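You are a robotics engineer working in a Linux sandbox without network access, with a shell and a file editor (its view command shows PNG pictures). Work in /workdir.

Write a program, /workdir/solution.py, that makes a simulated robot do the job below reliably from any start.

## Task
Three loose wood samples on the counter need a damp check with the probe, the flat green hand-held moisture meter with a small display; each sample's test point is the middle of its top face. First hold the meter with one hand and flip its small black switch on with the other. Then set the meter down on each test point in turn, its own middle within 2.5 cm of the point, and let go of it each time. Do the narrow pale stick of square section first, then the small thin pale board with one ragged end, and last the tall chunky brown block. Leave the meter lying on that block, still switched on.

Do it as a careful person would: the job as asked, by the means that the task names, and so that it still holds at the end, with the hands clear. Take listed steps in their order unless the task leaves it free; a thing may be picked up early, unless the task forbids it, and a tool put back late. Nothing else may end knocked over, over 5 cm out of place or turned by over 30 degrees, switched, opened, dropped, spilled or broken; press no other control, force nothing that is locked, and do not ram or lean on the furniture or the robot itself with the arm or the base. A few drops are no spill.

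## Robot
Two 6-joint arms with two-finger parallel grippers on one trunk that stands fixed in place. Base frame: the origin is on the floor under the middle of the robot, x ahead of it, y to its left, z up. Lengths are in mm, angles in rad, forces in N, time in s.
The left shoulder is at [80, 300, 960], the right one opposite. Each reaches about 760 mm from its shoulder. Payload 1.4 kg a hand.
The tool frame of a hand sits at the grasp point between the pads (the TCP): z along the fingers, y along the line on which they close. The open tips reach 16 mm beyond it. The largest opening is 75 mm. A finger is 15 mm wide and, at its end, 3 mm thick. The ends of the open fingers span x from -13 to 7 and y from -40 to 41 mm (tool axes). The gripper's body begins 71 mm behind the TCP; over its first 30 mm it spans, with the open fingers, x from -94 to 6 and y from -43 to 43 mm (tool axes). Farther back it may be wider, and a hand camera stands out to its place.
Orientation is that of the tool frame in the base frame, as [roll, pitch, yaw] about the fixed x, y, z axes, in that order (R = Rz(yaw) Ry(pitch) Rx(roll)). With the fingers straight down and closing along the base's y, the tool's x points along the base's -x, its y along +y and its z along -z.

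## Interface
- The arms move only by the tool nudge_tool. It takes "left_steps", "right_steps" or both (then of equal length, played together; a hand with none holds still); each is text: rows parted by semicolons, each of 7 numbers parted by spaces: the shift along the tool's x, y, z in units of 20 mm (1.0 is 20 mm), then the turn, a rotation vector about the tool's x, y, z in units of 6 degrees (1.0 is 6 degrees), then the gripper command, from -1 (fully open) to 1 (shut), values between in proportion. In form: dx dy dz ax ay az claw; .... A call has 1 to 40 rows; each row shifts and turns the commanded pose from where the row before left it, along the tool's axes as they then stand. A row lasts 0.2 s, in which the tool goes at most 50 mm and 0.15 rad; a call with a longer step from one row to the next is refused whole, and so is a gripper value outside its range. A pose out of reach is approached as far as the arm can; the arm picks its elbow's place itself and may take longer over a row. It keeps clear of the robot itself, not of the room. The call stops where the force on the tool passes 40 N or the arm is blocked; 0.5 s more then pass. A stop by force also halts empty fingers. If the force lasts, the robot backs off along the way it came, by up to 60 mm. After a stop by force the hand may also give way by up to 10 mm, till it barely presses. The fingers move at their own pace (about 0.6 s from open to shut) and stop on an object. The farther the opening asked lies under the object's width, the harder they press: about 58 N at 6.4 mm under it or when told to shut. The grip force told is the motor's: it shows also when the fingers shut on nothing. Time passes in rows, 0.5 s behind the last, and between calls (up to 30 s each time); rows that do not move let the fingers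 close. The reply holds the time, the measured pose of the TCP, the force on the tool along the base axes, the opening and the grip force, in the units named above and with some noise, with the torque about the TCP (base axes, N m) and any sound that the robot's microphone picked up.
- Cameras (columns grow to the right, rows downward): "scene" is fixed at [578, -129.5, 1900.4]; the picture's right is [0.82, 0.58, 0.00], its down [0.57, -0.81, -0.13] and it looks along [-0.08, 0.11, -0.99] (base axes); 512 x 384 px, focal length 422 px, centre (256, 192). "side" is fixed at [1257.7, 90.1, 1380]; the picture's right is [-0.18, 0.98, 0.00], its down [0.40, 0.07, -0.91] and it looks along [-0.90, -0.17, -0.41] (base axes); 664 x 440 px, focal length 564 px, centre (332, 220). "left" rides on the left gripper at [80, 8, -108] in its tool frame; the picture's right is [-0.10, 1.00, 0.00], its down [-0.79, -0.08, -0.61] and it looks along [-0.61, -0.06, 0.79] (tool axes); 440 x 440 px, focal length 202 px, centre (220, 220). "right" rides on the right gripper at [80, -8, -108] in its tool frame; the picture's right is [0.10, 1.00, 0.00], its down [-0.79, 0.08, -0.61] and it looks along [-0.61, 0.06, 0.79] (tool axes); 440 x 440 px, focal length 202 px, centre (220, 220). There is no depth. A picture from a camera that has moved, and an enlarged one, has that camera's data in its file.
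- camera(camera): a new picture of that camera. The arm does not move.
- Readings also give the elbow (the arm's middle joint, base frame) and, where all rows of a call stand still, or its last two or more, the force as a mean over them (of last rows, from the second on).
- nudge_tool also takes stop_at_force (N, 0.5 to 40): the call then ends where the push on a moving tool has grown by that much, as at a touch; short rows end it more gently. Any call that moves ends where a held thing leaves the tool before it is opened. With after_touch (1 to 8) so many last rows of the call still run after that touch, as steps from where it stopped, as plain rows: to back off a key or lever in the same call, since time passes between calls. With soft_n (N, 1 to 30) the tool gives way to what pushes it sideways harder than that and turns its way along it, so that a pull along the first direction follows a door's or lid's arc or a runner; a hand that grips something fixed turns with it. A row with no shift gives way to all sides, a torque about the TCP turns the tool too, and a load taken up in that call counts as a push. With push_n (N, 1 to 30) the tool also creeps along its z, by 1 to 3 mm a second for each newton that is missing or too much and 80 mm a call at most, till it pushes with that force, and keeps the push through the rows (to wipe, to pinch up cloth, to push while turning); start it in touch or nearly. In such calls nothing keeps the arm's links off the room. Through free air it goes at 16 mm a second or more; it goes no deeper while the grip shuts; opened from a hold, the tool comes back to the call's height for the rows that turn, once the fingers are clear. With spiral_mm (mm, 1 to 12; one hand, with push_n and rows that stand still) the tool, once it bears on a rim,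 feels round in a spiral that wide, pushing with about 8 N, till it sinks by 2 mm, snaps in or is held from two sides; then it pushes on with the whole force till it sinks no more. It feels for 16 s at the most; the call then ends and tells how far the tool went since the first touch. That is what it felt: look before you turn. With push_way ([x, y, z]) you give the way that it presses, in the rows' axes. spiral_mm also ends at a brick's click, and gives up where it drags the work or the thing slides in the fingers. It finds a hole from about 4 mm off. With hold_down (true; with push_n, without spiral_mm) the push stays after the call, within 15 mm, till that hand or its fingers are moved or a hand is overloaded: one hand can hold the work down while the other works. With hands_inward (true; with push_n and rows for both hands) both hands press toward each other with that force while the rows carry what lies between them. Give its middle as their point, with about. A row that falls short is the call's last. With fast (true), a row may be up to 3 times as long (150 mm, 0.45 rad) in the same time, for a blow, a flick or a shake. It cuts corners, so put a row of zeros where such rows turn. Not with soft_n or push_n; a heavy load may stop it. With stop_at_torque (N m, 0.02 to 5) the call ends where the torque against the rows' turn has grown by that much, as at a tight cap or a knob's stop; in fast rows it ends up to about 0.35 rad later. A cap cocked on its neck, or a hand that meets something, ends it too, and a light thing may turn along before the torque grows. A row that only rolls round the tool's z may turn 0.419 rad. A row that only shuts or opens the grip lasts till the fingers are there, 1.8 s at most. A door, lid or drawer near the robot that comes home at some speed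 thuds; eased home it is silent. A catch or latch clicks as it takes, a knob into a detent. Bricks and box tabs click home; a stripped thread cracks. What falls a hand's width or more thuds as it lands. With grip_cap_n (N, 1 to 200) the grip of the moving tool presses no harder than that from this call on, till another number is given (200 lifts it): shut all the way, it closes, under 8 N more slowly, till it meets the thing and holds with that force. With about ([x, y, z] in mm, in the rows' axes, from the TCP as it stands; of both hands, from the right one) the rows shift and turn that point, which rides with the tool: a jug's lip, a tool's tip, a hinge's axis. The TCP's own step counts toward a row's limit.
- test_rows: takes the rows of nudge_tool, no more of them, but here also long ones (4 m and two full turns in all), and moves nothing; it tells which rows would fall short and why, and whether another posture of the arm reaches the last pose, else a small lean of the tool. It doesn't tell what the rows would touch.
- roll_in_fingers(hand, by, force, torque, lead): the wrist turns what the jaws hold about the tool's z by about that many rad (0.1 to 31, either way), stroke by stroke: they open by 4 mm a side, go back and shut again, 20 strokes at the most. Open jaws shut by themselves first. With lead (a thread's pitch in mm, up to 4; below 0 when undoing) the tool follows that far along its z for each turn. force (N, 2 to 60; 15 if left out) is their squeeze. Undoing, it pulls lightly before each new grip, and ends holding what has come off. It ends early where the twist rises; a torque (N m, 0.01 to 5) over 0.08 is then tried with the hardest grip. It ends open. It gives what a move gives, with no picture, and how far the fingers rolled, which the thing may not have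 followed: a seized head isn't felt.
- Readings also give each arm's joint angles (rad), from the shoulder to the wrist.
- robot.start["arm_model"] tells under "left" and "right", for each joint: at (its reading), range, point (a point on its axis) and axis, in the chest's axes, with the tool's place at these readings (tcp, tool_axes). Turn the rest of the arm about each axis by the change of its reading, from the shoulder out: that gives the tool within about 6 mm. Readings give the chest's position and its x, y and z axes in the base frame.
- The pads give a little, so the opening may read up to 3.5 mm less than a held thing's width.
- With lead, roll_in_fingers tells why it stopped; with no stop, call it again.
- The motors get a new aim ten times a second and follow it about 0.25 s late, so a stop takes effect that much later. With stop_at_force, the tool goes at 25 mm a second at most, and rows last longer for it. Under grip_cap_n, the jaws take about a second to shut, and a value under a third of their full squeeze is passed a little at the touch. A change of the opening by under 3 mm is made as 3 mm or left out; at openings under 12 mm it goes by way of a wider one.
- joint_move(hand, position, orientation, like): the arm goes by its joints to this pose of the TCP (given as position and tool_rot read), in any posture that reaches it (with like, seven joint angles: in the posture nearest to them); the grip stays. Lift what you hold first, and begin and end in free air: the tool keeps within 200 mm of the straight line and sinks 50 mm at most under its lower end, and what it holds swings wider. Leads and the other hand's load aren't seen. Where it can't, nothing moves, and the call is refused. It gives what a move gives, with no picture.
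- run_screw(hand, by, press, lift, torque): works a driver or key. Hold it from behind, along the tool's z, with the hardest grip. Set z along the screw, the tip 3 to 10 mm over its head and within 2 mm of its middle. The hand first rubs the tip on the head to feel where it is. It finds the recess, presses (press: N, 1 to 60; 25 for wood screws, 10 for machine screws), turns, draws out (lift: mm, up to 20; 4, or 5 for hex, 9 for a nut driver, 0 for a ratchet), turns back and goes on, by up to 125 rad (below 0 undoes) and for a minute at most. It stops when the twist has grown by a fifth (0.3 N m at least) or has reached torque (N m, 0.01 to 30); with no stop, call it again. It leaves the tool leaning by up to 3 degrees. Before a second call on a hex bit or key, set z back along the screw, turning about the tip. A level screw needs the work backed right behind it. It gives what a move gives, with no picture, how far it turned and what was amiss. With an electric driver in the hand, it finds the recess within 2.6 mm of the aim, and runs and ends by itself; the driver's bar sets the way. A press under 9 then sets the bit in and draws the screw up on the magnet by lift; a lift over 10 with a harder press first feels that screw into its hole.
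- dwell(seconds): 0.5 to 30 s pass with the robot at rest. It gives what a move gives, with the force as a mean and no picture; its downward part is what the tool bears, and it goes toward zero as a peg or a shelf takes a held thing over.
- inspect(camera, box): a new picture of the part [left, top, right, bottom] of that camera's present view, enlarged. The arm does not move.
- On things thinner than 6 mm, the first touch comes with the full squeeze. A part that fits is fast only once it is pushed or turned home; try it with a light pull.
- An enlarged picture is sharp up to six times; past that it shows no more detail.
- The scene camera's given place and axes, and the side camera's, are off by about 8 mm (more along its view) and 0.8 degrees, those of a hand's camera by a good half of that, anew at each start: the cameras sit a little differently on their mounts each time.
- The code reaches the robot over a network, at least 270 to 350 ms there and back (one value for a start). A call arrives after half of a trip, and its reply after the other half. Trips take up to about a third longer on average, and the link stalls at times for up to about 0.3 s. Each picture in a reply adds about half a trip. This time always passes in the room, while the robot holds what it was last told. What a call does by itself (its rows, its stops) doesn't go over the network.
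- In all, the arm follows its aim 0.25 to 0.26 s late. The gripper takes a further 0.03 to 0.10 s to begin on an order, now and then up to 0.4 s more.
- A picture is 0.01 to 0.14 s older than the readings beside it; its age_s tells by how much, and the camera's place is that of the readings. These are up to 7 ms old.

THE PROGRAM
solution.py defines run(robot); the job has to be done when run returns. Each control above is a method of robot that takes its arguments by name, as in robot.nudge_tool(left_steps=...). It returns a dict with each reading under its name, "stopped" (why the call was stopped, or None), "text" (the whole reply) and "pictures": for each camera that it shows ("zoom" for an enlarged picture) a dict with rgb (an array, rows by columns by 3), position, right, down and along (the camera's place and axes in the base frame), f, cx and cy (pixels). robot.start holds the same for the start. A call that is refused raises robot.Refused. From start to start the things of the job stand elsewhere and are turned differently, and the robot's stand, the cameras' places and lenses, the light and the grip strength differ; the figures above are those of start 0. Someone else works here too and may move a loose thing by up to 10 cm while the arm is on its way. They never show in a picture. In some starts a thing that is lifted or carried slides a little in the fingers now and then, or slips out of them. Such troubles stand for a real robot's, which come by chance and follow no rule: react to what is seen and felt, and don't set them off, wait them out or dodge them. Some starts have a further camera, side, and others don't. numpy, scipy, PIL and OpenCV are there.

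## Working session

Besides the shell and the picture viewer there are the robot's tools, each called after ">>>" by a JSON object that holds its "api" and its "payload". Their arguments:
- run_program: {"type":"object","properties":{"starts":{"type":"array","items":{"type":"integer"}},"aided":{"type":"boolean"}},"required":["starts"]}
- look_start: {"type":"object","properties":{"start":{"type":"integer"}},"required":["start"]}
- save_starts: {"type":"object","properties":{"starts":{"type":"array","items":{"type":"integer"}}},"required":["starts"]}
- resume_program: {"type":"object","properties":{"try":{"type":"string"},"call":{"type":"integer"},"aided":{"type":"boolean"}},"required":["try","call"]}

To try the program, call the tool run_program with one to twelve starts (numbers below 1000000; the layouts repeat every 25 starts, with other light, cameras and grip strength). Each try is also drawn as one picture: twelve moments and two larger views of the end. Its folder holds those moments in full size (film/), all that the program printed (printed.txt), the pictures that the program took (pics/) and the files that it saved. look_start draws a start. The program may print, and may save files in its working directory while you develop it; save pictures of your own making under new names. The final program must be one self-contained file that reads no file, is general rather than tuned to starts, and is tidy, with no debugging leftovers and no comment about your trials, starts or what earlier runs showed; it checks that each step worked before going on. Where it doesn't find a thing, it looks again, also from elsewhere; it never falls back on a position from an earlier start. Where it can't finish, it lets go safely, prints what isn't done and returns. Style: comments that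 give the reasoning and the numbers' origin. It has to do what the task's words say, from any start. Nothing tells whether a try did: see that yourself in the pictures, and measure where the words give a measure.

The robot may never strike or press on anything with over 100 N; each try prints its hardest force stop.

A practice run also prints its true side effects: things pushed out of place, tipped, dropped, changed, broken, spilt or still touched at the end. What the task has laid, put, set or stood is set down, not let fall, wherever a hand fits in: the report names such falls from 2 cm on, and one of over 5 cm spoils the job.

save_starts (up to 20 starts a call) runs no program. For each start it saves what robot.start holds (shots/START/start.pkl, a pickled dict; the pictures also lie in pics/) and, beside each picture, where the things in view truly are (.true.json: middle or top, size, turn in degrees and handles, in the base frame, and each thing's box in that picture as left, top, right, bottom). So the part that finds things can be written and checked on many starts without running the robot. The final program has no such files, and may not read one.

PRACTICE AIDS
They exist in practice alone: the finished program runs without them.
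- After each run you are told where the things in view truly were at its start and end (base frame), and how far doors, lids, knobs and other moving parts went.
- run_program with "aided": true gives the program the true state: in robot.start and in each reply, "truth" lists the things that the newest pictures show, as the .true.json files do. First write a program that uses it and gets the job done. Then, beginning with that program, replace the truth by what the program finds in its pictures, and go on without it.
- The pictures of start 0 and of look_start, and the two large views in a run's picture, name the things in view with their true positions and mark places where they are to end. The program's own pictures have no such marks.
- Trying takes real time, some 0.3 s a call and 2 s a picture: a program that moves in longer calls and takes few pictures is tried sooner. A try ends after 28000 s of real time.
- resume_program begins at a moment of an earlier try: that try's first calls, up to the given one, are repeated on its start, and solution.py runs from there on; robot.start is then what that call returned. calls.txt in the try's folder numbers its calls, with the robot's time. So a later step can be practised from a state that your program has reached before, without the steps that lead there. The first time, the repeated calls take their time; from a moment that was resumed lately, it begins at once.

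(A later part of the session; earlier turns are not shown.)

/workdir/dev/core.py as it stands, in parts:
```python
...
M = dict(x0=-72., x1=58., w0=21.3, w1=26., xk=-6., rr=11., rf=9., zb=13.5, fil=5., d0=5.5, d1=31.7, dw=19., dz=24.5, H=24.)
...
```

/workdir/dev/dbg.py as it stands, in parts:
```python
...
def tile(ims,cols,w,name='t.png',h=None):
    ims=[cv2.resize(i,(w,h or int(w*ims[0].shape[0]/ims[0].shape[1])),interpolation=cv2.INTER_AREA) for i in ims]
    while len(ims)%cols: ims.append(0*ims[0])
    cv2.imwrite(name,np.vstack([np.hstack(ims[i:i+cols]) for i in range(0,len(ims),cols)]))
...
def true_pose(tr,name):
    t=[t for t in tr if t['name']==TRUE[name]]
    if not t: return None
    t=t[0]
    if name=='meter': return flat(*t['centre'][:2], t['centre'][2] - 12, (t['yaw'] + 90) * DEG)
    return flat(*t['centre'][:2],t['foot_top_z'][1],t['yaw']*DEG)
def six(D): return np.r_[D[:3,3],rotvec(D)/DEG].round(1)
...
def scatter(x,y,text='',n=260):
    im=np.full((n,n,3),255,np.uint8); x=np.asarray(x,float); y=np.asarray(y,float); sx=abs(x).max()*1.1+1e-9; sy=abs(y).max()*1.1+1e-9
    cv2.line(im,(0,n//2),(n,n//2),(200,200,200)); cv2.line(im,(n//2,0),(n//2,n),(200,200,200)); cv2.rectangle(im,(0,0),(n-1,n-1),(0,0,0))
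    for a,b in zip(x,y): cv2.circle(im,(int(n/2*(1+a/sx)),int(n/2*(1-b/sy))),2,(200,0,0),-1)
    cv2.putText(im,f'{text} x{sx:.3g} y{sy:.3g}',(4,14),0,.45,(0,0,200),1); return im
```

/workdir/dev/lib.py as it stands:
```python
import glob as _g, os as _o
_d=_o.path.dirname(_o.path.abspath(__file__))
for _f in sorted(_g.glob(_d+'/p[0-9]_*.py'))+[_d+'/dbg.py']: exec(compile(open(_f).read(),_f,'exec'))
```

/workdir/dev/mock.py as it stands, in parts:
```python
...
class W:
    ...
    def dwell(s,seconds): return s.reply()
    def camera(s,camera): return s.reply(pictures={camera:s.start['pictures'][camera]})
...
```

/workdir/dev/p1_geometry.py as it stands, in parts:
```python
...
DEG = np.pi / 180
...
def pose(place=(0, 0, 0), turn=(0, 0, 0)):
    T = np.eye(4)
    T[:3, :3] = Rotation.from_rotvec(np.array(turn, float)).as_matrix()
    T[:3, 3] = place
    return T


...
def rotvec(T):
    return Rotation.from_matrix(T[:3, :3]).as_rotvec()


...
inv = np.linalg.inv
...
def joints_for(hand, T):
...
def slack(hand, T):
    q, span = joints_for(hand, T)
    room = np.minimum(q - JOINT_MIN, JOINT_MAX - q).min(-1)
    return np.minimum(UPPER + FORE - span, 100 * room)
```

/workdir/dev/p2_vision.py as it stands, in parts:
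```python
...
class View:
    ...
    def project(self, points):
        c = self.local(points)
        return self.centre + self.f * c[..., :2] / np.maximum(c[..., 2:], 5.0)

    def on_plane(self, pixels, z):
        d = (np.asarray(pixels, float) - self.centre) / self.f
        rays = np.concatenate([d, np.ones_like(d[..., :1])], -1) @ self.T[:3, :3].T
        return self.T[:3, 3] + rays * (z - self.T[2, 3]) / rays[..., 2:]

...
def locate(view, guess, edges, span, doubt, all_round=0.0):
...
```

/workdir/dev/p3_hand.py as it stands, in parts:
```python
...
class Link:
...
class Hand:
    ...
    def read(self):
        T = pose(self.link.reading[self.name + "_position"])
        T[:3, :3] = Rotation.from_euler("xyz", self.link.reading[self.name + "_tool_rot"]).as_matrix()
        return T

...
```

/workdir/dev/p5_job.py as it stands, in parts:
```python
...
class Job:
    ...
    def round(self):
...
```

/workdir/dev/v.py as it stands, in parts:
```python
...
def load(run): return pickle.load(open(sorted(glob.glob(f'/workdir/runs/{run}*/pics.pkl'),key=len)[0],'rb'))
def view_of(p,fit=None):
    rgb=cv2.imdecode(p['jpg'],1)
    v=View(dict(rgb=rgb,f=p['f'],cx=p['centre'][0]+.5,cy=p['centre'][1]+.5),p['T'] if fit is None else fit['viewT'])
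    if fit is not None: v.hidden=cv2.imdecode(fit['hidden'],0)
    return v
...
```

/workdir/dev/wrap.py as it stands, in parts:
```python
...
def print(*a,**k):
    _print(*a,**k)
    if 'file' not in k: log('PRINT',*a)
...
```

View /workdir/dev/t.png

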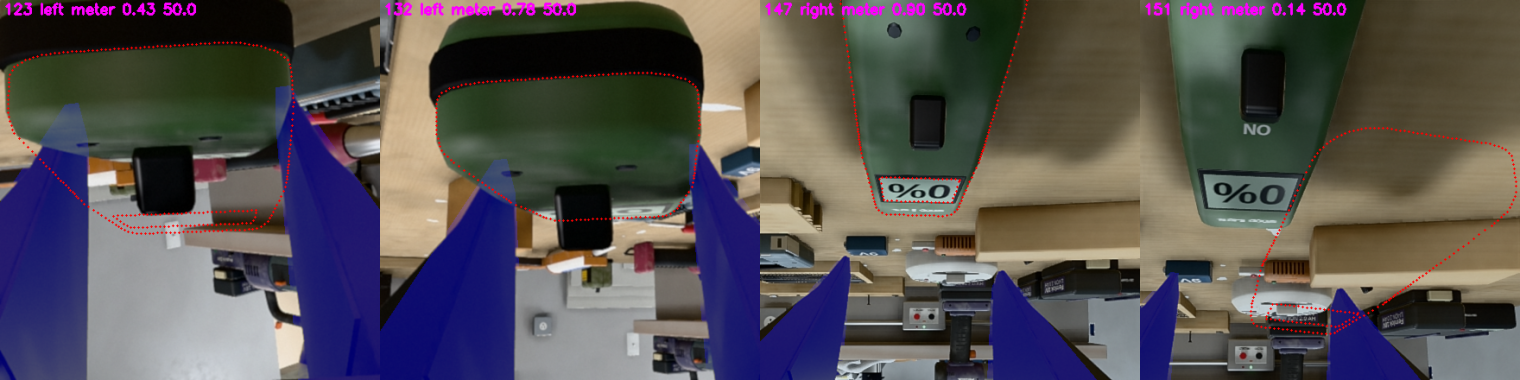

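```bash
cd /workdir/dev; python3 - <<'E'
from v import *
P=load('015_start14'); MV=pickle.load(open('/workdir/runs/015_start14/moves.pkl','rb'))
st=pickle.load(open('/workdir/shots/14/start.pkl','rb'))
class R: start=st
h=Hand(Link(R),'right'); mount=inv(P[1]['fits'][0]['T'])@h.mount
for i in (147,151,191,195,202,206):
    p=P[i]; f=max(p['fits'],key=lambda f:f['agree']); v=view_of(p,f); M=true_pose(list(p['truth'].values()),'meter')
    best=(f['T'],f['agree'])
    if f['agree']<.6:
        for dx in (-40,-20,0):
            for dz in (0,20,40):
                best=max(best,locate(v,f['guess']@pose((dx,0,dz)),meter_edges,40,(20,20,20,.15,.15,.15)),key=lambda x:x[1])
    true=M@inv(best[0])@v.T@inv(mount); m=[m for m in MV if m['t']<=p['t'] and m['hand']=='right'][-1]; read=m['read']; bel=v.T@inv(mount)
    print(i,round(best[1],2),'true',true[:3,3].round(0),'read',read[:3,3].round(0),'believed',bel[:3,3].round(0),'true skew',six(inv(read)@true)[3:],'believed skew',six(inv(read)@bel)[3:],six(M)[[0,1,5]])
E
```

```text
147 0.9 true [506.  55. 978.] read [515.  44. 965.] believed [480.  54. 985.] true skew [-1.9 -4.4  4.5] believed skew [-0.2  0.9  0.5] [498.  53.  -2.]
151 0.95 true [520.  56. 977.] read [516.  30. 926.] believed [499.  46. 937.] true skew [ -6.4 -10.4   8. ] believed skew [-0.2  0.9  0.5] [498.  53.  -2.]
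191 0.91 true [486.  51. 991.] read [495.  38. 980.] believed [480.  55. 992.] true skew [-1.7 -4.4  4.1] believed skew [-0.2  0.9  0.5] [498.  53.  -2.]
195 0.89 true [512.  48. 954.] read [521.  34. 933.] believed [506.  51. 945.] true skew [-3.3 -6.4  5.6] believed skew [-0.2  0.9  0.5] [498.  53.  -2.]
202 0.87 true [446.  51. 984.] read [455.  36. 973.] believed [437.  52. 992.] true skew [-2.3 -4.   4.9] believed skew [-1.7 -1.1  1.9] [498.  53.  -2.]
206 0.89 true [487.  52. 952.] read [498.  38. 942.] believed [474.  52. 953.] true skew [-2.3 -4.1  5. ] believed skew [-2.3 -4.   4.9] [498.  53.  -2.]
```

```bash
cd /workdir/dev; grep -n -E " 37[1-8]\.[0-9] s" ../runs/015_start14/calls.txt; cat > ../solution.py <<'E'
import cv2
def run(robot):
    s=robot.start
    print({k:v for k,v in s.items() if k.startswith('right')})
    for cam in ('scene','side'):
        try: cv2.imwrite('x_'+cam+'.png',robot.camera(camera=cam)['pictures'][cam]['rgb'][:,:,::-1])
        except Exception as e: print(e)
    r=robot.dwell(seconds=1); print(r['text'][:900])
E
```

```text
277:277 371.7 s nudge_tool
278:278 372.1 s inspect
279:279 372.7 s inspect
280:280 373.4 s inspect
281:281 374.0 s inspect
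282:282 377.3 s nudge_tool
283:283 377.6 s inspect
```

>>> {"api": "resume_program", "payload": {"try": "015_start14", "call": 282, "aided": true}}

```text
start 14: the program ran to its end; ended at 380 s after 3 calls; force stops 0; side effects: moisture meter is still touched; picture: runs/016_start14/film.png
truly, at the start (base frame, mm): moisture meter middle [516.0, 52.0, 912.0], turned -90.0 degrees; meter switch middle [471.0, 52.0, 929.0], turned to -0.0 degrees (shut 0.0, open 50.0); pale offcut middle [606.0, 172.0, 919.0], turned 97.0 degrees; rough trim block middle [579.0, -89.0, 909.0], turned 89.0 degrees; oak block middle [497.0, -176.0, 940.0], turned -101.0 degrees; left bar drawer middle [623.0, 280.0, 760.0], slid to 0.0 (shut 0.0, open 360.0); middle bar drawer middle [623.0, -224.0, 760.0], slid to 0.0 (shut 0.0, open 360.0); pen switch middle [680.0, 173.0, 924.0], turned to -0.0 degrees (shut 0.0, open 50.0); voltage pen middle [681.0, 118.0, 910.0], turned -90.0 degrees; staple gun middle [707.0, -173.0, 912.0], turned -90.0 degrees
truly, at the end (base frame, mm): moisture meter middle [498.0, 52.0, 912.0], turned -93.0 degrees; meter switch middle [459.0, 53.0, 929.0], turned to 50.0 degrees (shut 0.0, open 50.0); pale offcut middle [607.0, 172.0, 919.0], turned 97.0 degrees; rough trim block middle [579.0, -89.0, 909.0], turned 89.0 degrees; oak block middle [497.0, -176.0, 940.0], turned -101.0 degrees; nine volt battery middle [690.0, -7.0, 908.0], turned -90.0 degrees; voltage pen middle [681.0, 118.0, 910.0], turned -90.0 degrees; pen switch middle [680.0, 173.0, 924.0], turned to -0.0 degrees (shut 0.0, open 50.0); battery flap middle [745.0, 100.0, 935.0], turned to -0.0 degrees (shut 0.0, open 110.0); staple gun middle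 [707.0, -173.0, 912.0], turned -90.0 degrees; smoke detector middle [780.0, 100.0, 916.0], turned -90.0 degrees; detector test button middle [802.0, 100.0, 936.0], slid to -0.0 (shut 0.0, open 3.0); left bar drawer middle [623.0, 280.0, 760.0], slid to 0.0 (shut 0.0, open 360.0); middle bar drawer middle [623.0, -224.0, 760.0], slid to 0.0 (shut 0.0, open 360.0); staple lever middle [771.0, -178.0, 912.0], turned to -0.0 degrees (shut 0.0, open 18.0); pack release button middle [779.0, 315.0, 911.0], turned to -0.0 degrees (shut 0.0, open 18.0)
truly, parts that move: meter switch turns from 0 (shut) to 50 (open) degrees: -0 at the start, -0 to 50 on the way, 50 at the end; left bar drawer slides from 0 (shut) to 360 (open) mm: 0 at the start, 0 to 0 on the way, 0 at the end; middle bar drawer slides from 0 (shut) to 360 (open) mm: 0 at the start, 0 to 0 on the way, 0 at the end; pen switch turns from 0 (shut) to 50 (open) degrees: -0 at the start, -0 to -0 on the way, -0 at the end; battery flap turns from 0 (shut) to 110 (open) degrees: -0 at the start, -0 to -0 on the way, -0 at the end; detector test button slides from 0 (shut) to 3 (open) mm: -0 at the start, -0 to -0 on the way, -0 at the end; staple lever turns from 0 (shut) to 18 (open) degrees: -0 at the start, -0 to -0 on the way, -0 at the end; pack release button turns from 0 (shut) to 18 (open) degrees: -0 at the start, -0 to -0 on the way, -0 at the end
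{'right_position': [516.2, 29.8, 925.8], 'right_tool_rot': [-3.013, 0.599, -3.067], 'right_ft_force': [1.8, 1.4, 0.4], 'right_moment': [-0.07, 0.03, -0.03], 'right_gripper_width': 74.6, 'right_gripper_force': 0.1, 'right_joint angles': [0.716, 1.131, 0.0, 0.351, 1.234, 2.023, 0.581], 'right_elbow': [254.8, -130.0, 1072.9], "right joints allow a turn about the tool's z of": [1.396, 0.0]}
time_s: 380.1
left_position: [307.1, 355.2, 1105.1]
left_tool_rot: [2.997, 1.019, -3.051]
left_ft_force: [0.6, -0.7, 1.3]
left_mean force: [1.14, -1.17, 1.74]
left_moment: [0.0, -0.01, 0.05]
left_gripper_width: 74.6
left_gripper_force: 0.1
left_joint angles: [-0.154, -0.73, 0.0, 2.087, 0.761, 1.663, -0.033]
left_elbow: [-94.1, 276.0, 1156.9]
right_position: [521.5, 34.1, 926.2]
right_tool_rot: [-3.033, 0.619, -3.079]
right_ft_force: [5.1, 3.8, 1.1]
right_mean force: [4.52, 4.65, -0.09]
right_moment: [-0.04, 0.01, -0.04]
right_gripper_width: 74.6
right_gripper_force: 0.4
right_joint angles: [0.716, 1.141, 0.0, 0.333, 1.215, 2.023, 0.581]
right_elbow: [255.8, -128.9, 1070.1]
chest position: [0.1, 0.0, 960.0]
chest axes: [[1.0, 0.0, 0.0], [0.0, 1.0, 0.0], [0.0, 0.0, 1.0]]
```

```bash
cd /workdir/dev; ls ../runs/016_start14 ../runs/016_start14/film; python3 - <<'E'
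import cv2,glob,numpy as np
ims=[cv2.imread(f) for f in sorted(glob.glob('/workdir/runs/016_start14/x_*.png'))]
print([i.shape for i in ims])
ims=[cv2.resize(i,(int(i.shape[1]*600/i.shape[0]),600),interpolation=cv2.INTER_CUBIC) for i in ims]
cv2.imwrite('t.png',np.hstack(ims))
E
```

```text
../runs/016_start14:
calls.txt
film
film.png
pics
printed.txt
solution.py
x_scene.png
x_side.png

../runs/016_start14/film:
00_0s.png
01_26s.png
02_43s.png
03_70s.png
04_92s.png
05_118s.png
06_142s.png
07_179s.png
08_224s.png
09_286s.png
10_336s.png
11_380s.png
[(384, 512, 3), (440, 664, 3)]
```

View /workdir/dev/t.png

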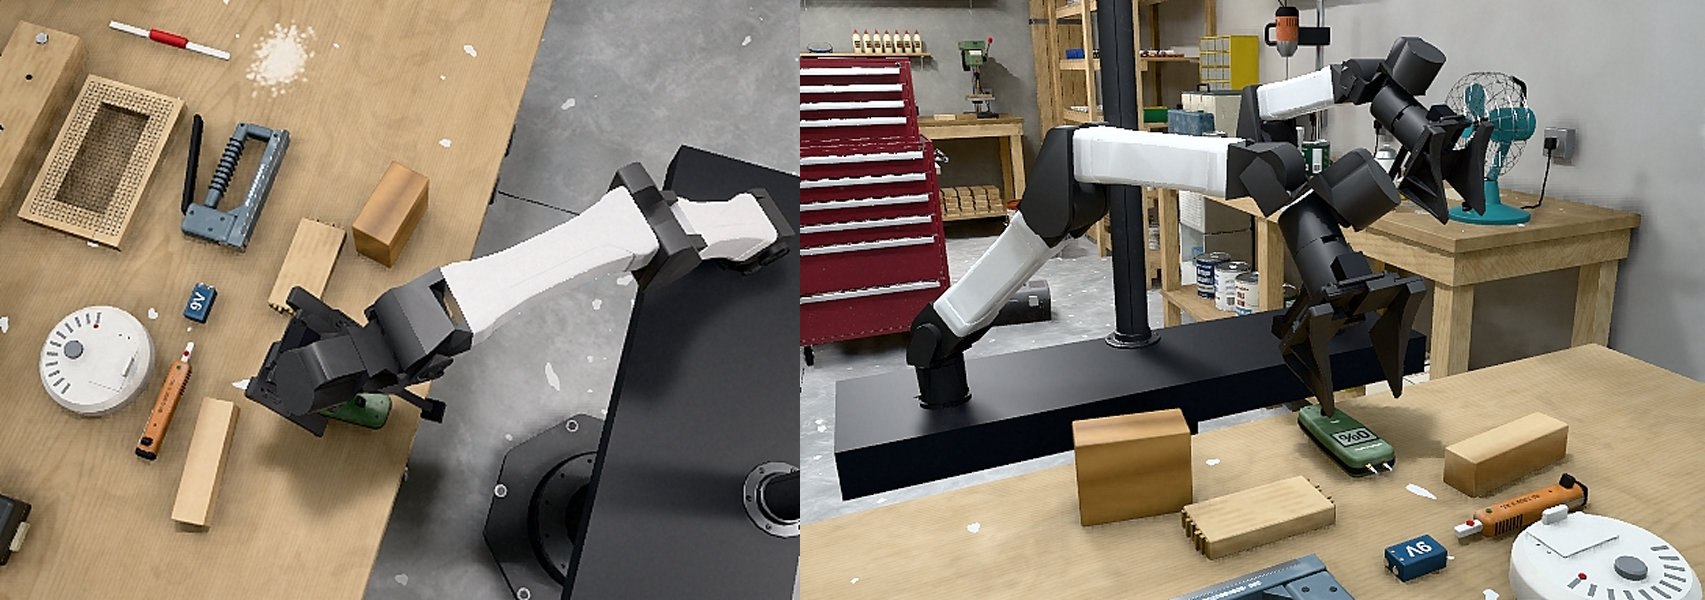

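```bash
cd /workdir/dev; cat > t_err.py <<'E'
from v import *
st=pickle.load(open('/workdir/shots/14/start.pkl','rb')); sv=View(st['pictures']['side'])
for px in ((388.7,304),(443.7,295.5)):
    a,b=sv.on_plane(px,925),sv.on_plane(px,965); print(a.round(0),b.round(0))
print(sv.project([(498+20,52,924)]), np.array([1352-800,437])/1.3636)
rows=[]
for d in sorted(glob.glob('/workdir/runs/01[45]_start*')):
    n=int(d.split('start')[1]); P=pickle.load(open(d+'/pics.pkl','rb')); MV=pickle.load(open(d+'/moves.pkl','rb'))
    class R: start=pickle.load(open(f'/workdir/shots/{n}/start.pkl','rb'))
    mounts={}
    for p in P:
        if p['cam']=='scene' or not p['fits']: continue
        f=max(p['fits'],key=lambda f:f['agree'])
        if f['kind']=='tips': mounts[p['cam']]=inv(f['T'])@Hand(Link(R),p['cam']).mount; continue
        t=p['truth'].get('moisture meter')
        if f['kind']!='meter' or f['agree']<.8 or not t or t['tilt']>0 or round(t['centre'][2]) not in (912,931,950,992): continue
        true=true_pose([t],'meter')@inv(f['T'])@f['viewT']@inv(mounts[p['cam']]); m=[m for m in MV if m['t']<=p['t'] and m['hand']==p['cam']][-1]
        rows.append((n,p['cam']=='left',*joints_for(p['cam'],m['read'])[0],*(true-m['read'])[:3,3],*rotvec(inv(m['read'])@true)/DEG,slack(p['cam'],m['read'])))
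R=np.array(rows); pickle.dump(R,open('err.pkl','wb'))
D=R.copy()
for k in {tuple(r[:2]) for r in R}:
    m=(R[:,0]==k[0])&(R[:,1]==k[1]); D[m,8:14]-=np.median(R[m,8:14],0)
print(len(R)); tile([scatter(R[:,4]-1,D[:,j],n) for j,n in ((8,'elbow-1 dx'),(10,'dz'),(12,'pitch'))]+[scatter(R[:,5],D[:,j],n) for j,n in ((10,'nod dz'),(12,'pitch'))],5,300)
E
python3 t_err.py
```

```text
[463.  57. 925.] [534.  12. 965.]
[476. 147. 925.] [545.  92. 965.]
[[406.54 320.89]] [404.81 320.48]
290
```

View /workdir/dev/t.png

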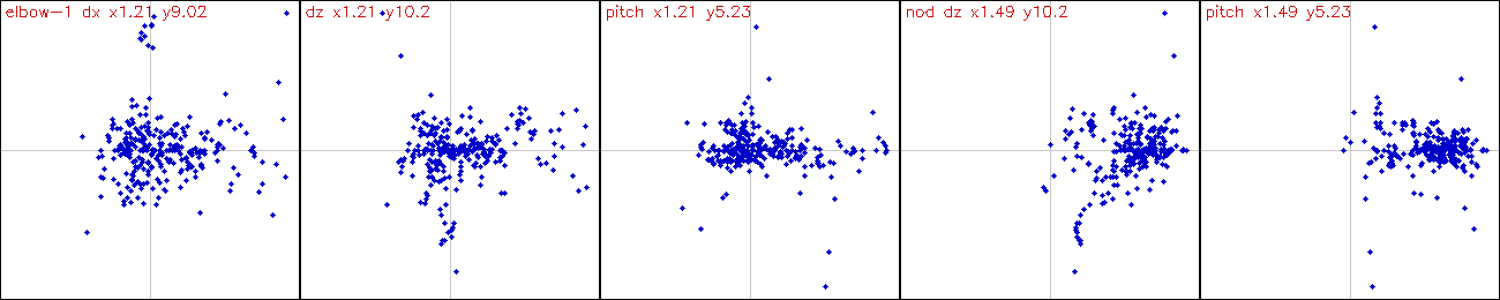

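```bash
cd /workdir/dev
awk '$1>=490' ../runs/015_start10/log.txt | grep -E "flip|press|FORCE|PRINT|heard|fit [0-9]+ right meter|ink.*scene|held" | head -64 | tail -56 | cut -c1-135 | sed 's/  */ /g'
```

```text
 620.7 flip left right
 637.6 fit 176 right meter 0.51 [ 4. -2.4 -17.1 1.5 5.6 -1. ] 
 642.9 fit 177 right meter 0.80 [-2.1 1.5 0.8 0.4 0.1 0.5] 
 647.0 fit 178 right meter 0.80 [ 1.9 0.3 1.7 -0.4 0.3 0.3] 
 648.9 fit 179 right meter 0.78 [ 2.6 -0.1 0.7 0.1 0.1 0.1] 
 650.9 press left right
 652.6 fit 180 right meter 0.77 [ 1.9 0.2 -1.4 -0.2 -0.1 -0.3] FORCE 2 pt [-55.1 4.4 29.3] sw 0.1
 654.7 fit 181 right meter 0.79 [ 4.4 -0.5 -0.9 0. -0.3 -0.6] FORCE 4 pt [-54.8 4.3 29.4] sw 0.5
 656.8 fit 182 right meter 0.78 [ 4.5 0.6 -2.2 0.6 -0.9 -1.6] FORCE 6 pt [-52.8 1.6 30.1] sw 0.9
 659.0 fit 183 right meter 0.77 [ 5.6 -1.1 -2. 0.5 -1.1 -1.6] FORCE 8 pt [-52.4 2.4 29.8] sw 1.4
 661.1 fit 184 right meter 0.71 [ 7.4 -0. -2.9 0.9 -1.1 -1.3] FORCE 10 pt [-52.7 1.9 30.1] sw 1.8
 663.2 fit 185 right meter 0.69 [ 8.6 -1.6 -2.9 0.5 -1. -1.4] FORCE 12 pt [-52.2 2.8 29.6] sw 2.5
 665.9 PRINT Setback: the arm was stopped: stopped in row 3 (right hand): the arm was blocked; the commanded pose is now the measured o
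 716.6 ink 187 scene False -0.79 0.3
 743.1 held left [ 4.3 -0.1 19.9 -0.3 160. -0.7] skew [-0.4 2.1 -3.8] shift [13.3 6.5 -0.2] w 52.8
 743.1 flip left right
 759.3 fit 207 right meter 0.61 [-2.9 -4.3 -4.6 0.4 -0. 0.6] 
 763.3 fit 208 right meter 0.81 [ 2.3 -0.6 1.2 -0.6 0.3 0.6] 
 769.7 fit 209 right meter 0.52 [ 0.5 -3.8 -0.9 1.6 0.6 -0.3] 
 769.7 fit 209 right meter 0.71 [-1. 0.7 3.9 -0.8 0.4 0. ] 
 773.6 fit 210 right meter 0.72 [ 2.2 -0.2 -0.8 0.1 0.1 0.3] 
 775.6 press left right
 777.1 fit 211 right meter 0.73 [ 2.3 -0.6 -1.6 -0.2 0.1 0. ] FORCE 2 pt [-58.1 5.8 29.1] sw 0.2
 779.3 fit 212 right meter 0.75 [ 3.8 0.5 -1.8 0.4 -0.5 -0.6] FORCE 4 pt [-55.7 3.5 27.8] sw 0.5
 781.4 fit 213 right meter 0.75 [ 5.5 -0.1 -2. 0.4 -0.7 -0.8] FORCE 6 pt [-55.6 3.5 27.8] sw 1.0
 783.5 fit 214 right meter 0.76 [ 6.3 -0.1 -2.3 0.4 -1.1 -1.2] FORCE 8 pt [-54.9 3.1 28. ] sw 1.1
 785.6 fit 215 right meter 0.74 [ 4.5 -1.4 -2.1 0.2 -1.6 -2.6] FORCE 10 pt [-51.1 2.6 28.1] sw 1.2
 787.7 fit 216 right meter 0.72 [ 9.3 -0.9 -2.8 0.5 -1.2 -1.7] FORCE 12 pt [-54.9 3.2 27.8] sw 1.6
 790.4 PRINT Setback: the arm was stopped: stopped in row 3 (right hand): the arm was blocked; the commanded pose is now the measured o
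 805.0 flip left right
 821.8 fit 224 right meter 0.72 [-0.1 -0.3 -3.9 0.9 -0.5 -0.4] 
 828.1 fit 225 right meter 0.75 [-3.7 3.2 3.2 0.1 -0.1 -0.2] 
 832.2 fit 226 right meter 0.76 [ 0. -0.2 0.7 -0.6 0.3 -0.1] 
 836.3 fit 227 right meter 0.79 [0.3 1.2 0.3 0.2 0.3 0.5] 
 838.6 press left right
 840.1 fit 228 right meter 0.79 [ 5.1 -0.7 0.1 0.4 -0.5 -0.5] FORCE 2 pt [-56.3 5.8 31.6] sw 0.7
 842.2 fit 229 right meter 0.80 [ 5.6 0.7 -0.8 1. -1.4 -1.9] FORCE 4 pt [-54.2 2.9 32.8] sw 0.8
 844.4 fit 230 right meter 0.77 [ 7.6 0.7 -1. 1.2 -1.5 -1.7] FORCE 6 pt [-54. 3. 32.9] sw 1.5
 846.5 fit 231 right meter 0.74 [ 8.7 -0.2 -0.8 0.9 -1.7 -2.1] FORCE 8 pt [-53.6 3. 32.8] sw 2.0
 848.6 fit 232 right meter 0.70 [ 9.2 -3.3 -0.1 0.1 -1.8 -2.5] FORCE 10 pt [-51.5 5.1 29.4] sw 2.8
 850.8 fit 233 right meter 0.66 [10.9 -2.8 -0.4 0.4 -1.8 -2. ] FORCE 12 pt [-51.8 4.7 29.7] sw 3.0
 853.4 !! {'heard': 'click'} stopped in row 3 (right hand): the arm was blocked; the commanded pose is now the measured one
 853.4 PRINT Setback: the arm was stopped: stopped in row 3 (right hand): the arm was blocked; the commanded pose is now the measured o
 868.7 flip left right
 885.6 fit 241 right meter 0.68 [ 4.2 -2.3 -1.7 0.2 -0.6 -0.1] 
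 890.6 fit 242 right meter 0.75 [-3.5 3.3 1.1 0.3 -0.1 -0. ] 
 895.9 fit 243 right meter 0.77 [ 0.3 -0.4 2.7 -0.4 0.3 -0.3] 
 899.8 fit 244 right meter 0.77 [ 0.4 0.8 -1.2 0.1 0.2 0.4] 
 901.8 press left right
 903.3 fit 245 right meter 0.81 [ 2.8 -0.4 -0.5 0.1 -0.3 -1. ] FORCE 2 pt [-49.1 4. 30. ] sw 50.0
 905.5 fit 246 right meter 0.80 [ 5.2 0.1 -1. 0.2 -0.5 -0.8] FORCE 4 pt [-49.2 3.9 30.4] sw 50.0
 907.6 fit 247 right meter 0.73 [ 7.1 -2.8 -0.6 -0.1 -0.9 -1.4] FORCE 6 pt [-48.4 4.5 30. ] sw 50.0
 909.8 fit 248 right meter 0.78 [ 5.4 -6.7 0.4 -1.4 -1.4 -2.6] FORCE 8 pt [-45.7 7.1 29.3] sw 50.0
 912.1 fit 249 right meter 0.71 [ 9.7 -3.7 -0.8 0. -0.7 -1.1] FORCE 10 pt [-48.7 5.3 29.8] sw 50.0
 914.2 fit 250 right meter 0.66 [10.8 -5.1 -0.4 -0.5 -1.1 -1.2] FORCE 12 pt [-47.9 6.2 29.5] sw 50.0
 916.9 PRINT Setback: the arm was stopped: stopped in row 3 (right hand): the arm was blocked; the commanded pose is now the measured o
```

```bash
cd /workdir/dev; ls; cat build.sh; wc -l p*.py
```

```text
base.py
build.sh
col.py
core.py
cs.py
dbg.py
e1.py
e2.py
e3.py
e_flip.py
e_k.py
err.pkl
fr.py
kin.py
lib.py
m0.png
m0.txt
m1.txt
m18.png
m9.png
mock.py
mont.py
motion.py
mv.py
old
p1_geometry.py
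p2_vision.py
p3_hand.py
p4_plan.py
p5_job.py
reach.py
rect.py
rep.sh
summ.py
t.png
t1.py
t2.png
t_box.py
t_dim.py
t_err.py
t_faint.py
t_find.py
t_flipgeo.py
t_flipgeo2.py
t_flipgeo3.py
t_fr.py
t_green.py
t_hand.py
t_hover.py
t_hover2.py
t_k.py
t_lever.py
t_loc.py
t_m.py
t_place.py
t_plan.py
t_scene.py
t_scene2.py
t_tips.py
t_tips2.py
tile.py
tips.py
v.py
wrap.py
#!/bin/bash
cd /workdir/dev
if [ "$1" = final ]; then cat p[1-5]_*.py > ../solution.py; else (cat p[1-5]_*.py dbg.py; echo "VERBOSE=${1:-0}"; cat wrap.py) > ../solution.py; fi
python3 -m py_compile ../solution.py
   92 p1_geometry.py
  301 p2_vision.py
  196 p3_hand.py
  296 p4_plan.py
  402 p5_job.py
 1287 total
```

```bash
cd /workdir/dev; cat p1_geometry.py; cat p3_hand.py
```

```text
import cv2
import numpy as np
from scipy.linalg import eigvalsh
from scipy.ndimage import maximum_filter, uniform_filter1d
from scipy.optimize import linprog
from scipy.spatial.transform import Rotation

DEG = np.pi / 180
HANDS = ("left", "right")
COUNTER_Z = 900.0


def pose(place=(0, 0, 0), turn=(0, 0, 0)):
    T = np.eye(4)
    T[:3, :3] = Rotation.from_rotvec(np.array(turn, float)).as_matrix()
    T[:3, 3] = place
    return T


def flat(x, y, z, yaw):
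    return pose((x, y, z), (0, 0, yaw))


def apply(T, points):
    return np.asarray(points, float) @ np.swapaxes(T[..., :3, :3], -1, -2) + T[..., None, :3, 3]


def block_points(xs, ys, zs):
    return np.array([(x, y, z) for x in xs for y in ys for z in zs], float)


def shifted(T, by):
    return pose(by) @ T


def rotvec(T):
    return Rotation.from_matrix(T[:3, :3]).as_rotvec()


def yaw_of(T):
    return np.arctan2(T[1, 0], T[0, 0])


inv = np.linalg.inv


def tilted(tilt):
    return pose(turn=(0, np.pi - tilt, 0))


# ---------------------------------------------------------------- kinematics
BASE = {"left": np.array([60.0, 300.0, 960.0]), "right": np.array([60.0, -300.0, 960.0])}
SHOULDER, UPPER, FORE, FORE_BEND, WRIST = 20.0, 264.0, 252.2, 0.2404, 74.1
WRIST_IN_TOOL = np.array([-44.0, 0.0, -166.2])
JOINT_MIN = np.array([-2.5, -1.536, 0.035, -1.536, -1.536, -2.06])
JOINT_MAX = np.array([2.5, 2.059, 3.054, 1.536, 1.536, 2.06])


def joints_for(hand, T):
    R = T[..., :3, :3]
    w = T[..., :3, 3] + R @ WRIST_IN_TOOL - BASE[hand]
    swing = np.arctan2(w[..., 1], w[..., 0])
    out = np.stack([np.cos(swing), np.sin(swing), 0 * swing], -1)
    side = np.stack([-np.sin(swing), np.cos(swing), 0 * swing], -1)
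    z = R[..., 2]
    pitch = np.arctan2((z * out).sum(-1), z[..., 2]) % (2 * np.pi)
    pitch = np.where(pitch > 1.6 * np.pi, pitch - 2 * np.pi, pitch)
    wave = np.arcsin(np.clip((z * side).sum(-1), -1, 1))
    under = np.cos(pitch)[..., None] * out - np.sin(pitch)[..., None] * np.array([0, 0, 1.0])
    roll = np.arctan2(-(R[..., 1] * under).sum(-1), (R[..., 0] * under).sum(-1))
    r = np.hypot(w[..., 0], w[..., 1]) - SHOULDER - WRIST * np.sin(pitch)
    h = w[..., 2] - WRIST * np.cos(pitch)
    span = np.hypot(r, h)
    bend = np.arccos(np.clip((span ** 2 - UPPER ** 2 - FORE ** 2) / (2 * UPPER * FORE), -1, 1))
    lean = np.arctan2(r, h) - np.arctan2(FORE * np.sin(bend), UPPER + FORE * np.cos(bend))
    elbow = bend + FORE_BEND
    return np.stack([swing, lean, elbow, pitch - lean - elbow, wave, roll], -1), span


def tool_at(hand, q):
    swing, lean, elbow, nod, wave, roll = q
    T = (pose(BASE[hand], (0, 0, swing)) @ pose((SHOULDER, 0, 0), (0, lean, 0))
         @ pose((0, 0, UPPER), (0, elbow, 0))
         @ pose((-FORE * np.sin(FORE_BEND), 0, FORE * np.cos(FORE_BEND)), (0, nod, 0))
         @ pose((0, 0, WRIST), (-wave, 0, 0)) @ pose(turn=(0, 0, roll)))
    return T @ pose(-WRIST_IN_TOOL)


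def slack(hand, T):
    q, span = joints_for(hand, T)
    room = np.minimum(q - JOINT_MIN, JOINT_MAX - q).min(-1)
    return np.minimum(UPPER + FORE - span, 100 * room)


# ---------------------------------------------------------------- the hands
class Trouble(Exception):
    """A step did not work out; the job looks at the counter afresh and goes on."""


def finger_points(width, side):
    levels = ((16, -6, 3.5), (0, -20, 5.5), (-20, -33, 8), (-45, -62, 14), (-71, -94, 22))
    return np.array([(x, side * (width / 2 + y), z) for z, back, thick in levels for x in (6, back) for y in (0, thick)])


BODY_POINTS = np.vstack([block_points((6, -44, -94), (-45, 0, 45), (-71, -101)), block_points((0, -90), (-45, 45), (-170, -240))])


def camera_points(side):
    return np.vstack([block_points((73, 99), (8 * side - 12, 8 * side + 12), (-103, -129)), [(45, 8 * side, -115)]])


class Link:
    def __init__(self, robot):
        self.robot, self.reading, self.clicks = robot, dict(robot.start), 0
        self.lenses = dict(robot.start["pictures"])

    def call(self, control, **arguments):
        reply = getattr(self.robot, control)(**arguments)
        self.reading.update(reply)
        self.clicks += "click" in reply.get("heard", "")
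        return reply

    def look(self, camera, T=None, points=None, margin=0):
        if points is None:
            return View(self.call("camera", camera=camera)["pictures"][camera], T)
        whole = View(self.lenses[camera], T)
        size = np.array(whole.rgb.shape[1::-1])
        px = whole.project(points)
        pad = margin * whole.per_mm(pose(np.mean(points, 0)))
        low, high = np.clip(px.min(0) - pad, 0, size), np.clip(px.max(0) + pad, 0, size)
        half = size / 2 * np.clip(((high - low) / size).max(), 1 / 6, 1)
        middle = np.clip((low + high) / 2, half, size - half)
        box = [int(v) for v in (*middle - half, *middle + half)]
        return View(self.call("inspect", camera=camera, box=box)["pictures"]["zoom"], whole.T)


STIFFNESS = np.array([80, 80, 80, 10, 10, 10])
LAG = np.array([0.003, 0.012, 0.007, 0.006, 0.0045, 0.004])


def between(start, goal, n):
    change = inv(start) @ goal
    return [start @ pose(change[:3, 3] * s, rotvec(change) * s) for s in np.arange(1, n + 1) / n]


def rows_needed(start, goal, step):
    change = inv(start) @ goal
    return int(max(np.linalg.norm(change[:3, 3]), 250 * np.linalg.norm(rotvec(change))) / step) + 1


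def drive(aims):
    """Play lists of aims, one list a hand and all of one length, in rows and calls as short as the robot asks for."""
    rows = {hand: [] for hand in aims}
    for goals in zip(*aims.values()):
        starts = [(rows[hand] or [hand.aim])[-1] for hand in aims]
        n = max(rows_needed(a, b, 35) for a, b in zip(starts, goals))
        for hand, a, b in zip(aims, starts, goals):
            rows[hand] += between(a, b, n)
    first = next(iter(aims))
    for k in range(0, len(rows[first]), 40):
        reply = first.link.call("nudge_tool", **{hand.name + "_steps": hand.rows(rows[hand][k:k + 40]) for hand in aims})
        for hand in aims:
            short = any(key.startswith(hand.name + " hand out of reach") for key in reply)
            hand.aim = hand.read() if short or reply["stopped"] else rows[hand][k:k + 40][-1]
        if reply["stopped"]:
            raise Trouble("the arm was stopped: " + reply["stopped"])


class Hand:
    def __init__(self, link, name):
        self.link, self.name, self.side = link, name, 1 if name == "left" else -1
        self.aim, self.went, self.claw = self.read(), np.zeros(6), -1.0
        self.skew, self.shift = np.eye(4), np.zeros(3)
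        self.mount = inv(self.aim) @ View(link.lenses[name]).T
        self.held, self.placed = None, False

    def read(self):
        T = pose(self.link.reading[self.name + "_position"])
        T[:3, :3] = Rotation.from_euler("xyz", self.link.reading[self.name + "_tool_rot"]).as_matrix()
        return T

    @property
    def width(self):
        return self.link.reading[self.name + "_gripper_width"]

    @property
    def tool(self):
        return shifted(self.read() @ self.skew, self.shift)

    @property
    def lead(self):
        return np.linalg.norm((self.aim - self.read())[:3, 3])

    def as_read(self, T):
        return shifted(T, -self.shift) @ inv(self.skew)

    def joints(self, T):
        return joints_for(self.name, self.as_read(np.asarray(T)))[0]

    def slack(self, T):
        return slack(self.name, self.as_read(np.asarray(T)))

    def points(self, width=None):
        width = self.width if width is None else width
        return np.vstack([finger_points(width, 1), finger_points(width, -1), BODY_POINTS, camera_points(self.side)])

    def rows(self, aims):
        steps = [inv(a) @ b for a, b in zip([self.aim] + aims, aims)]
        return ";".join(" ".join("%.4f" % v for v in (*T[:3, 3] / 20, *rotvec(T) / (6 * DEG), self.claw)) for T in steps)

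    def command(self, aims):
        drive({self: aims})

    def follow(self, joint_path):
        now = self.joints(self.tool)
        sag = joints_for(self.name, self.aim)[0] - now - self.went * LAG
        went, aims = self.went, []
        for q, step in zip(joint_path, np.diff(np.vstack([now, joint_path]), axis=0)):
            went = went + np.minimum(np.abs(step) / 0.004, 1) * (np.sign(step) - went)
            aims.append(tool_at(self.name, q + sag + went * LAG))
        lag = joints_for(self.name, self.aim)[0] - now
        self.command(aims)
        moved = self.joints(self.tool) - now
        taken_up = (joints_for(self.name, self.aim)[0] - self.joints(self.tool) - lag) / LAG
        self.went = np.where(np.abs(moved) > 0.004, went if len(aims) > 2 else np.sign(moved), np.clip(self.went + taken_up, -0.8, 0.8))

    def arc(self, start, goal, step):
        a, b = self.joints(start), self.joints(goal)
        n = max(rows_needed(start, goal, step), int(np.abs(b - a).max() / (0.005 * step)) + 1)
        return [shifted(tool_at(self.name, a + (b - a) * s) @ self.skew, self.shift) for s in np.arange(1, n + 1) / n]

    def move(self, goal, step=12):
        if self.slack(goal) < 0.5:
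            raise Trouble("the %s hand cannot reach that far" % self.name)
        self.follow(self.joints(between(self.tool, goal, rows_needed(self.tool, goal, step))))

    def settle(self, goal, within=1.5, step=12, tries=5):
        for _ in range(tries):
            left = inv(self.tool) @ goal
            if np.linalg.norm(left[:3, 3]) < within and np.linalg.norm(rotvec(left)) < 1 * DEG:
                break
            self.move(goal, step)

    def wound(self, force, point):
        """How far the joints' aims must run ahead for the hand to press with `force` at `point`."""
        q, local = self.joints(self.tool), apply(inv(self.tool), [point])
        moved = [apply(tool_at(self.name, q + step) - tool_at(self.name, q), local)[0] for step in 0.001 * np.eye(6)]
        return np.array(moved) @ force / STIFFNESS

    def jaws(self, width):
        self.claw = 1 - 2 * width / 75
        self.command([self.aim] * 2)

    def cover(self, view):
        for part in (finger_points(self.width, 1), finger_points(self.width, -1)):
            view.hide(apply(self.tool, part))

    def cover_from_afar(self, view, margin):
        elbow = self.link.reading[self.name + "_elbow"] + self.shift
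        for part in (finger_points(self.width, 1), finger_points(self.width, -1), BODY_POINTS,
                     np.vstack([camera_points(self.side), [(0, 0, -115)]])):
            view.hide(apply(self.tool, part), margin)
        view.hide([apply(self.tool, [WRIST_IN_TOOL])[0], elbow], 65)
        view.hide([BASE[self.name], elbow], 65)

    def look(self, points=None, margin=0):
        view = self.link.look(self.name, self.tool @ self.mount, points, margin)
        view.T = self.tool @ self.mount
        self.cover(view)
        return view

    def calibrate(self):
        view = self.look(apply(self.tool, [(0, -40, 16), (0, 40, 16)]), 20)
        view.T, view.hidden[:] = self.mount, 0
        fingers, agree = locate(view, np.eye(4), finger_edges, 14, (6, 6, 6, 0.008, 0.008, 0.008))
        if agree > 0.6:
            self.mount = inv(fingers) @ self.mount
        return agree > 0.6

    def take_bearing(self, known, seen):
        """A thing that lies at `known` showed at `seen`: put the difference down to the hand."""
        skew = self.skew @ inv(self.tool) @ known @ inv(seen) @ self.tool
        in_hand = inv(self.tool) @ seen
        if np.linalg.norm(rotvec(inv(self.skew) @ skew)) < (4.5 if self.placed else 9) * DEG:
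            self.skew = pose(turn=rotvec(skew))
        self.shift = self.shift + (known - self.tool @ in_hand)[:3, 3]
        self.placed = True
        return self.tool @ in_hand
```

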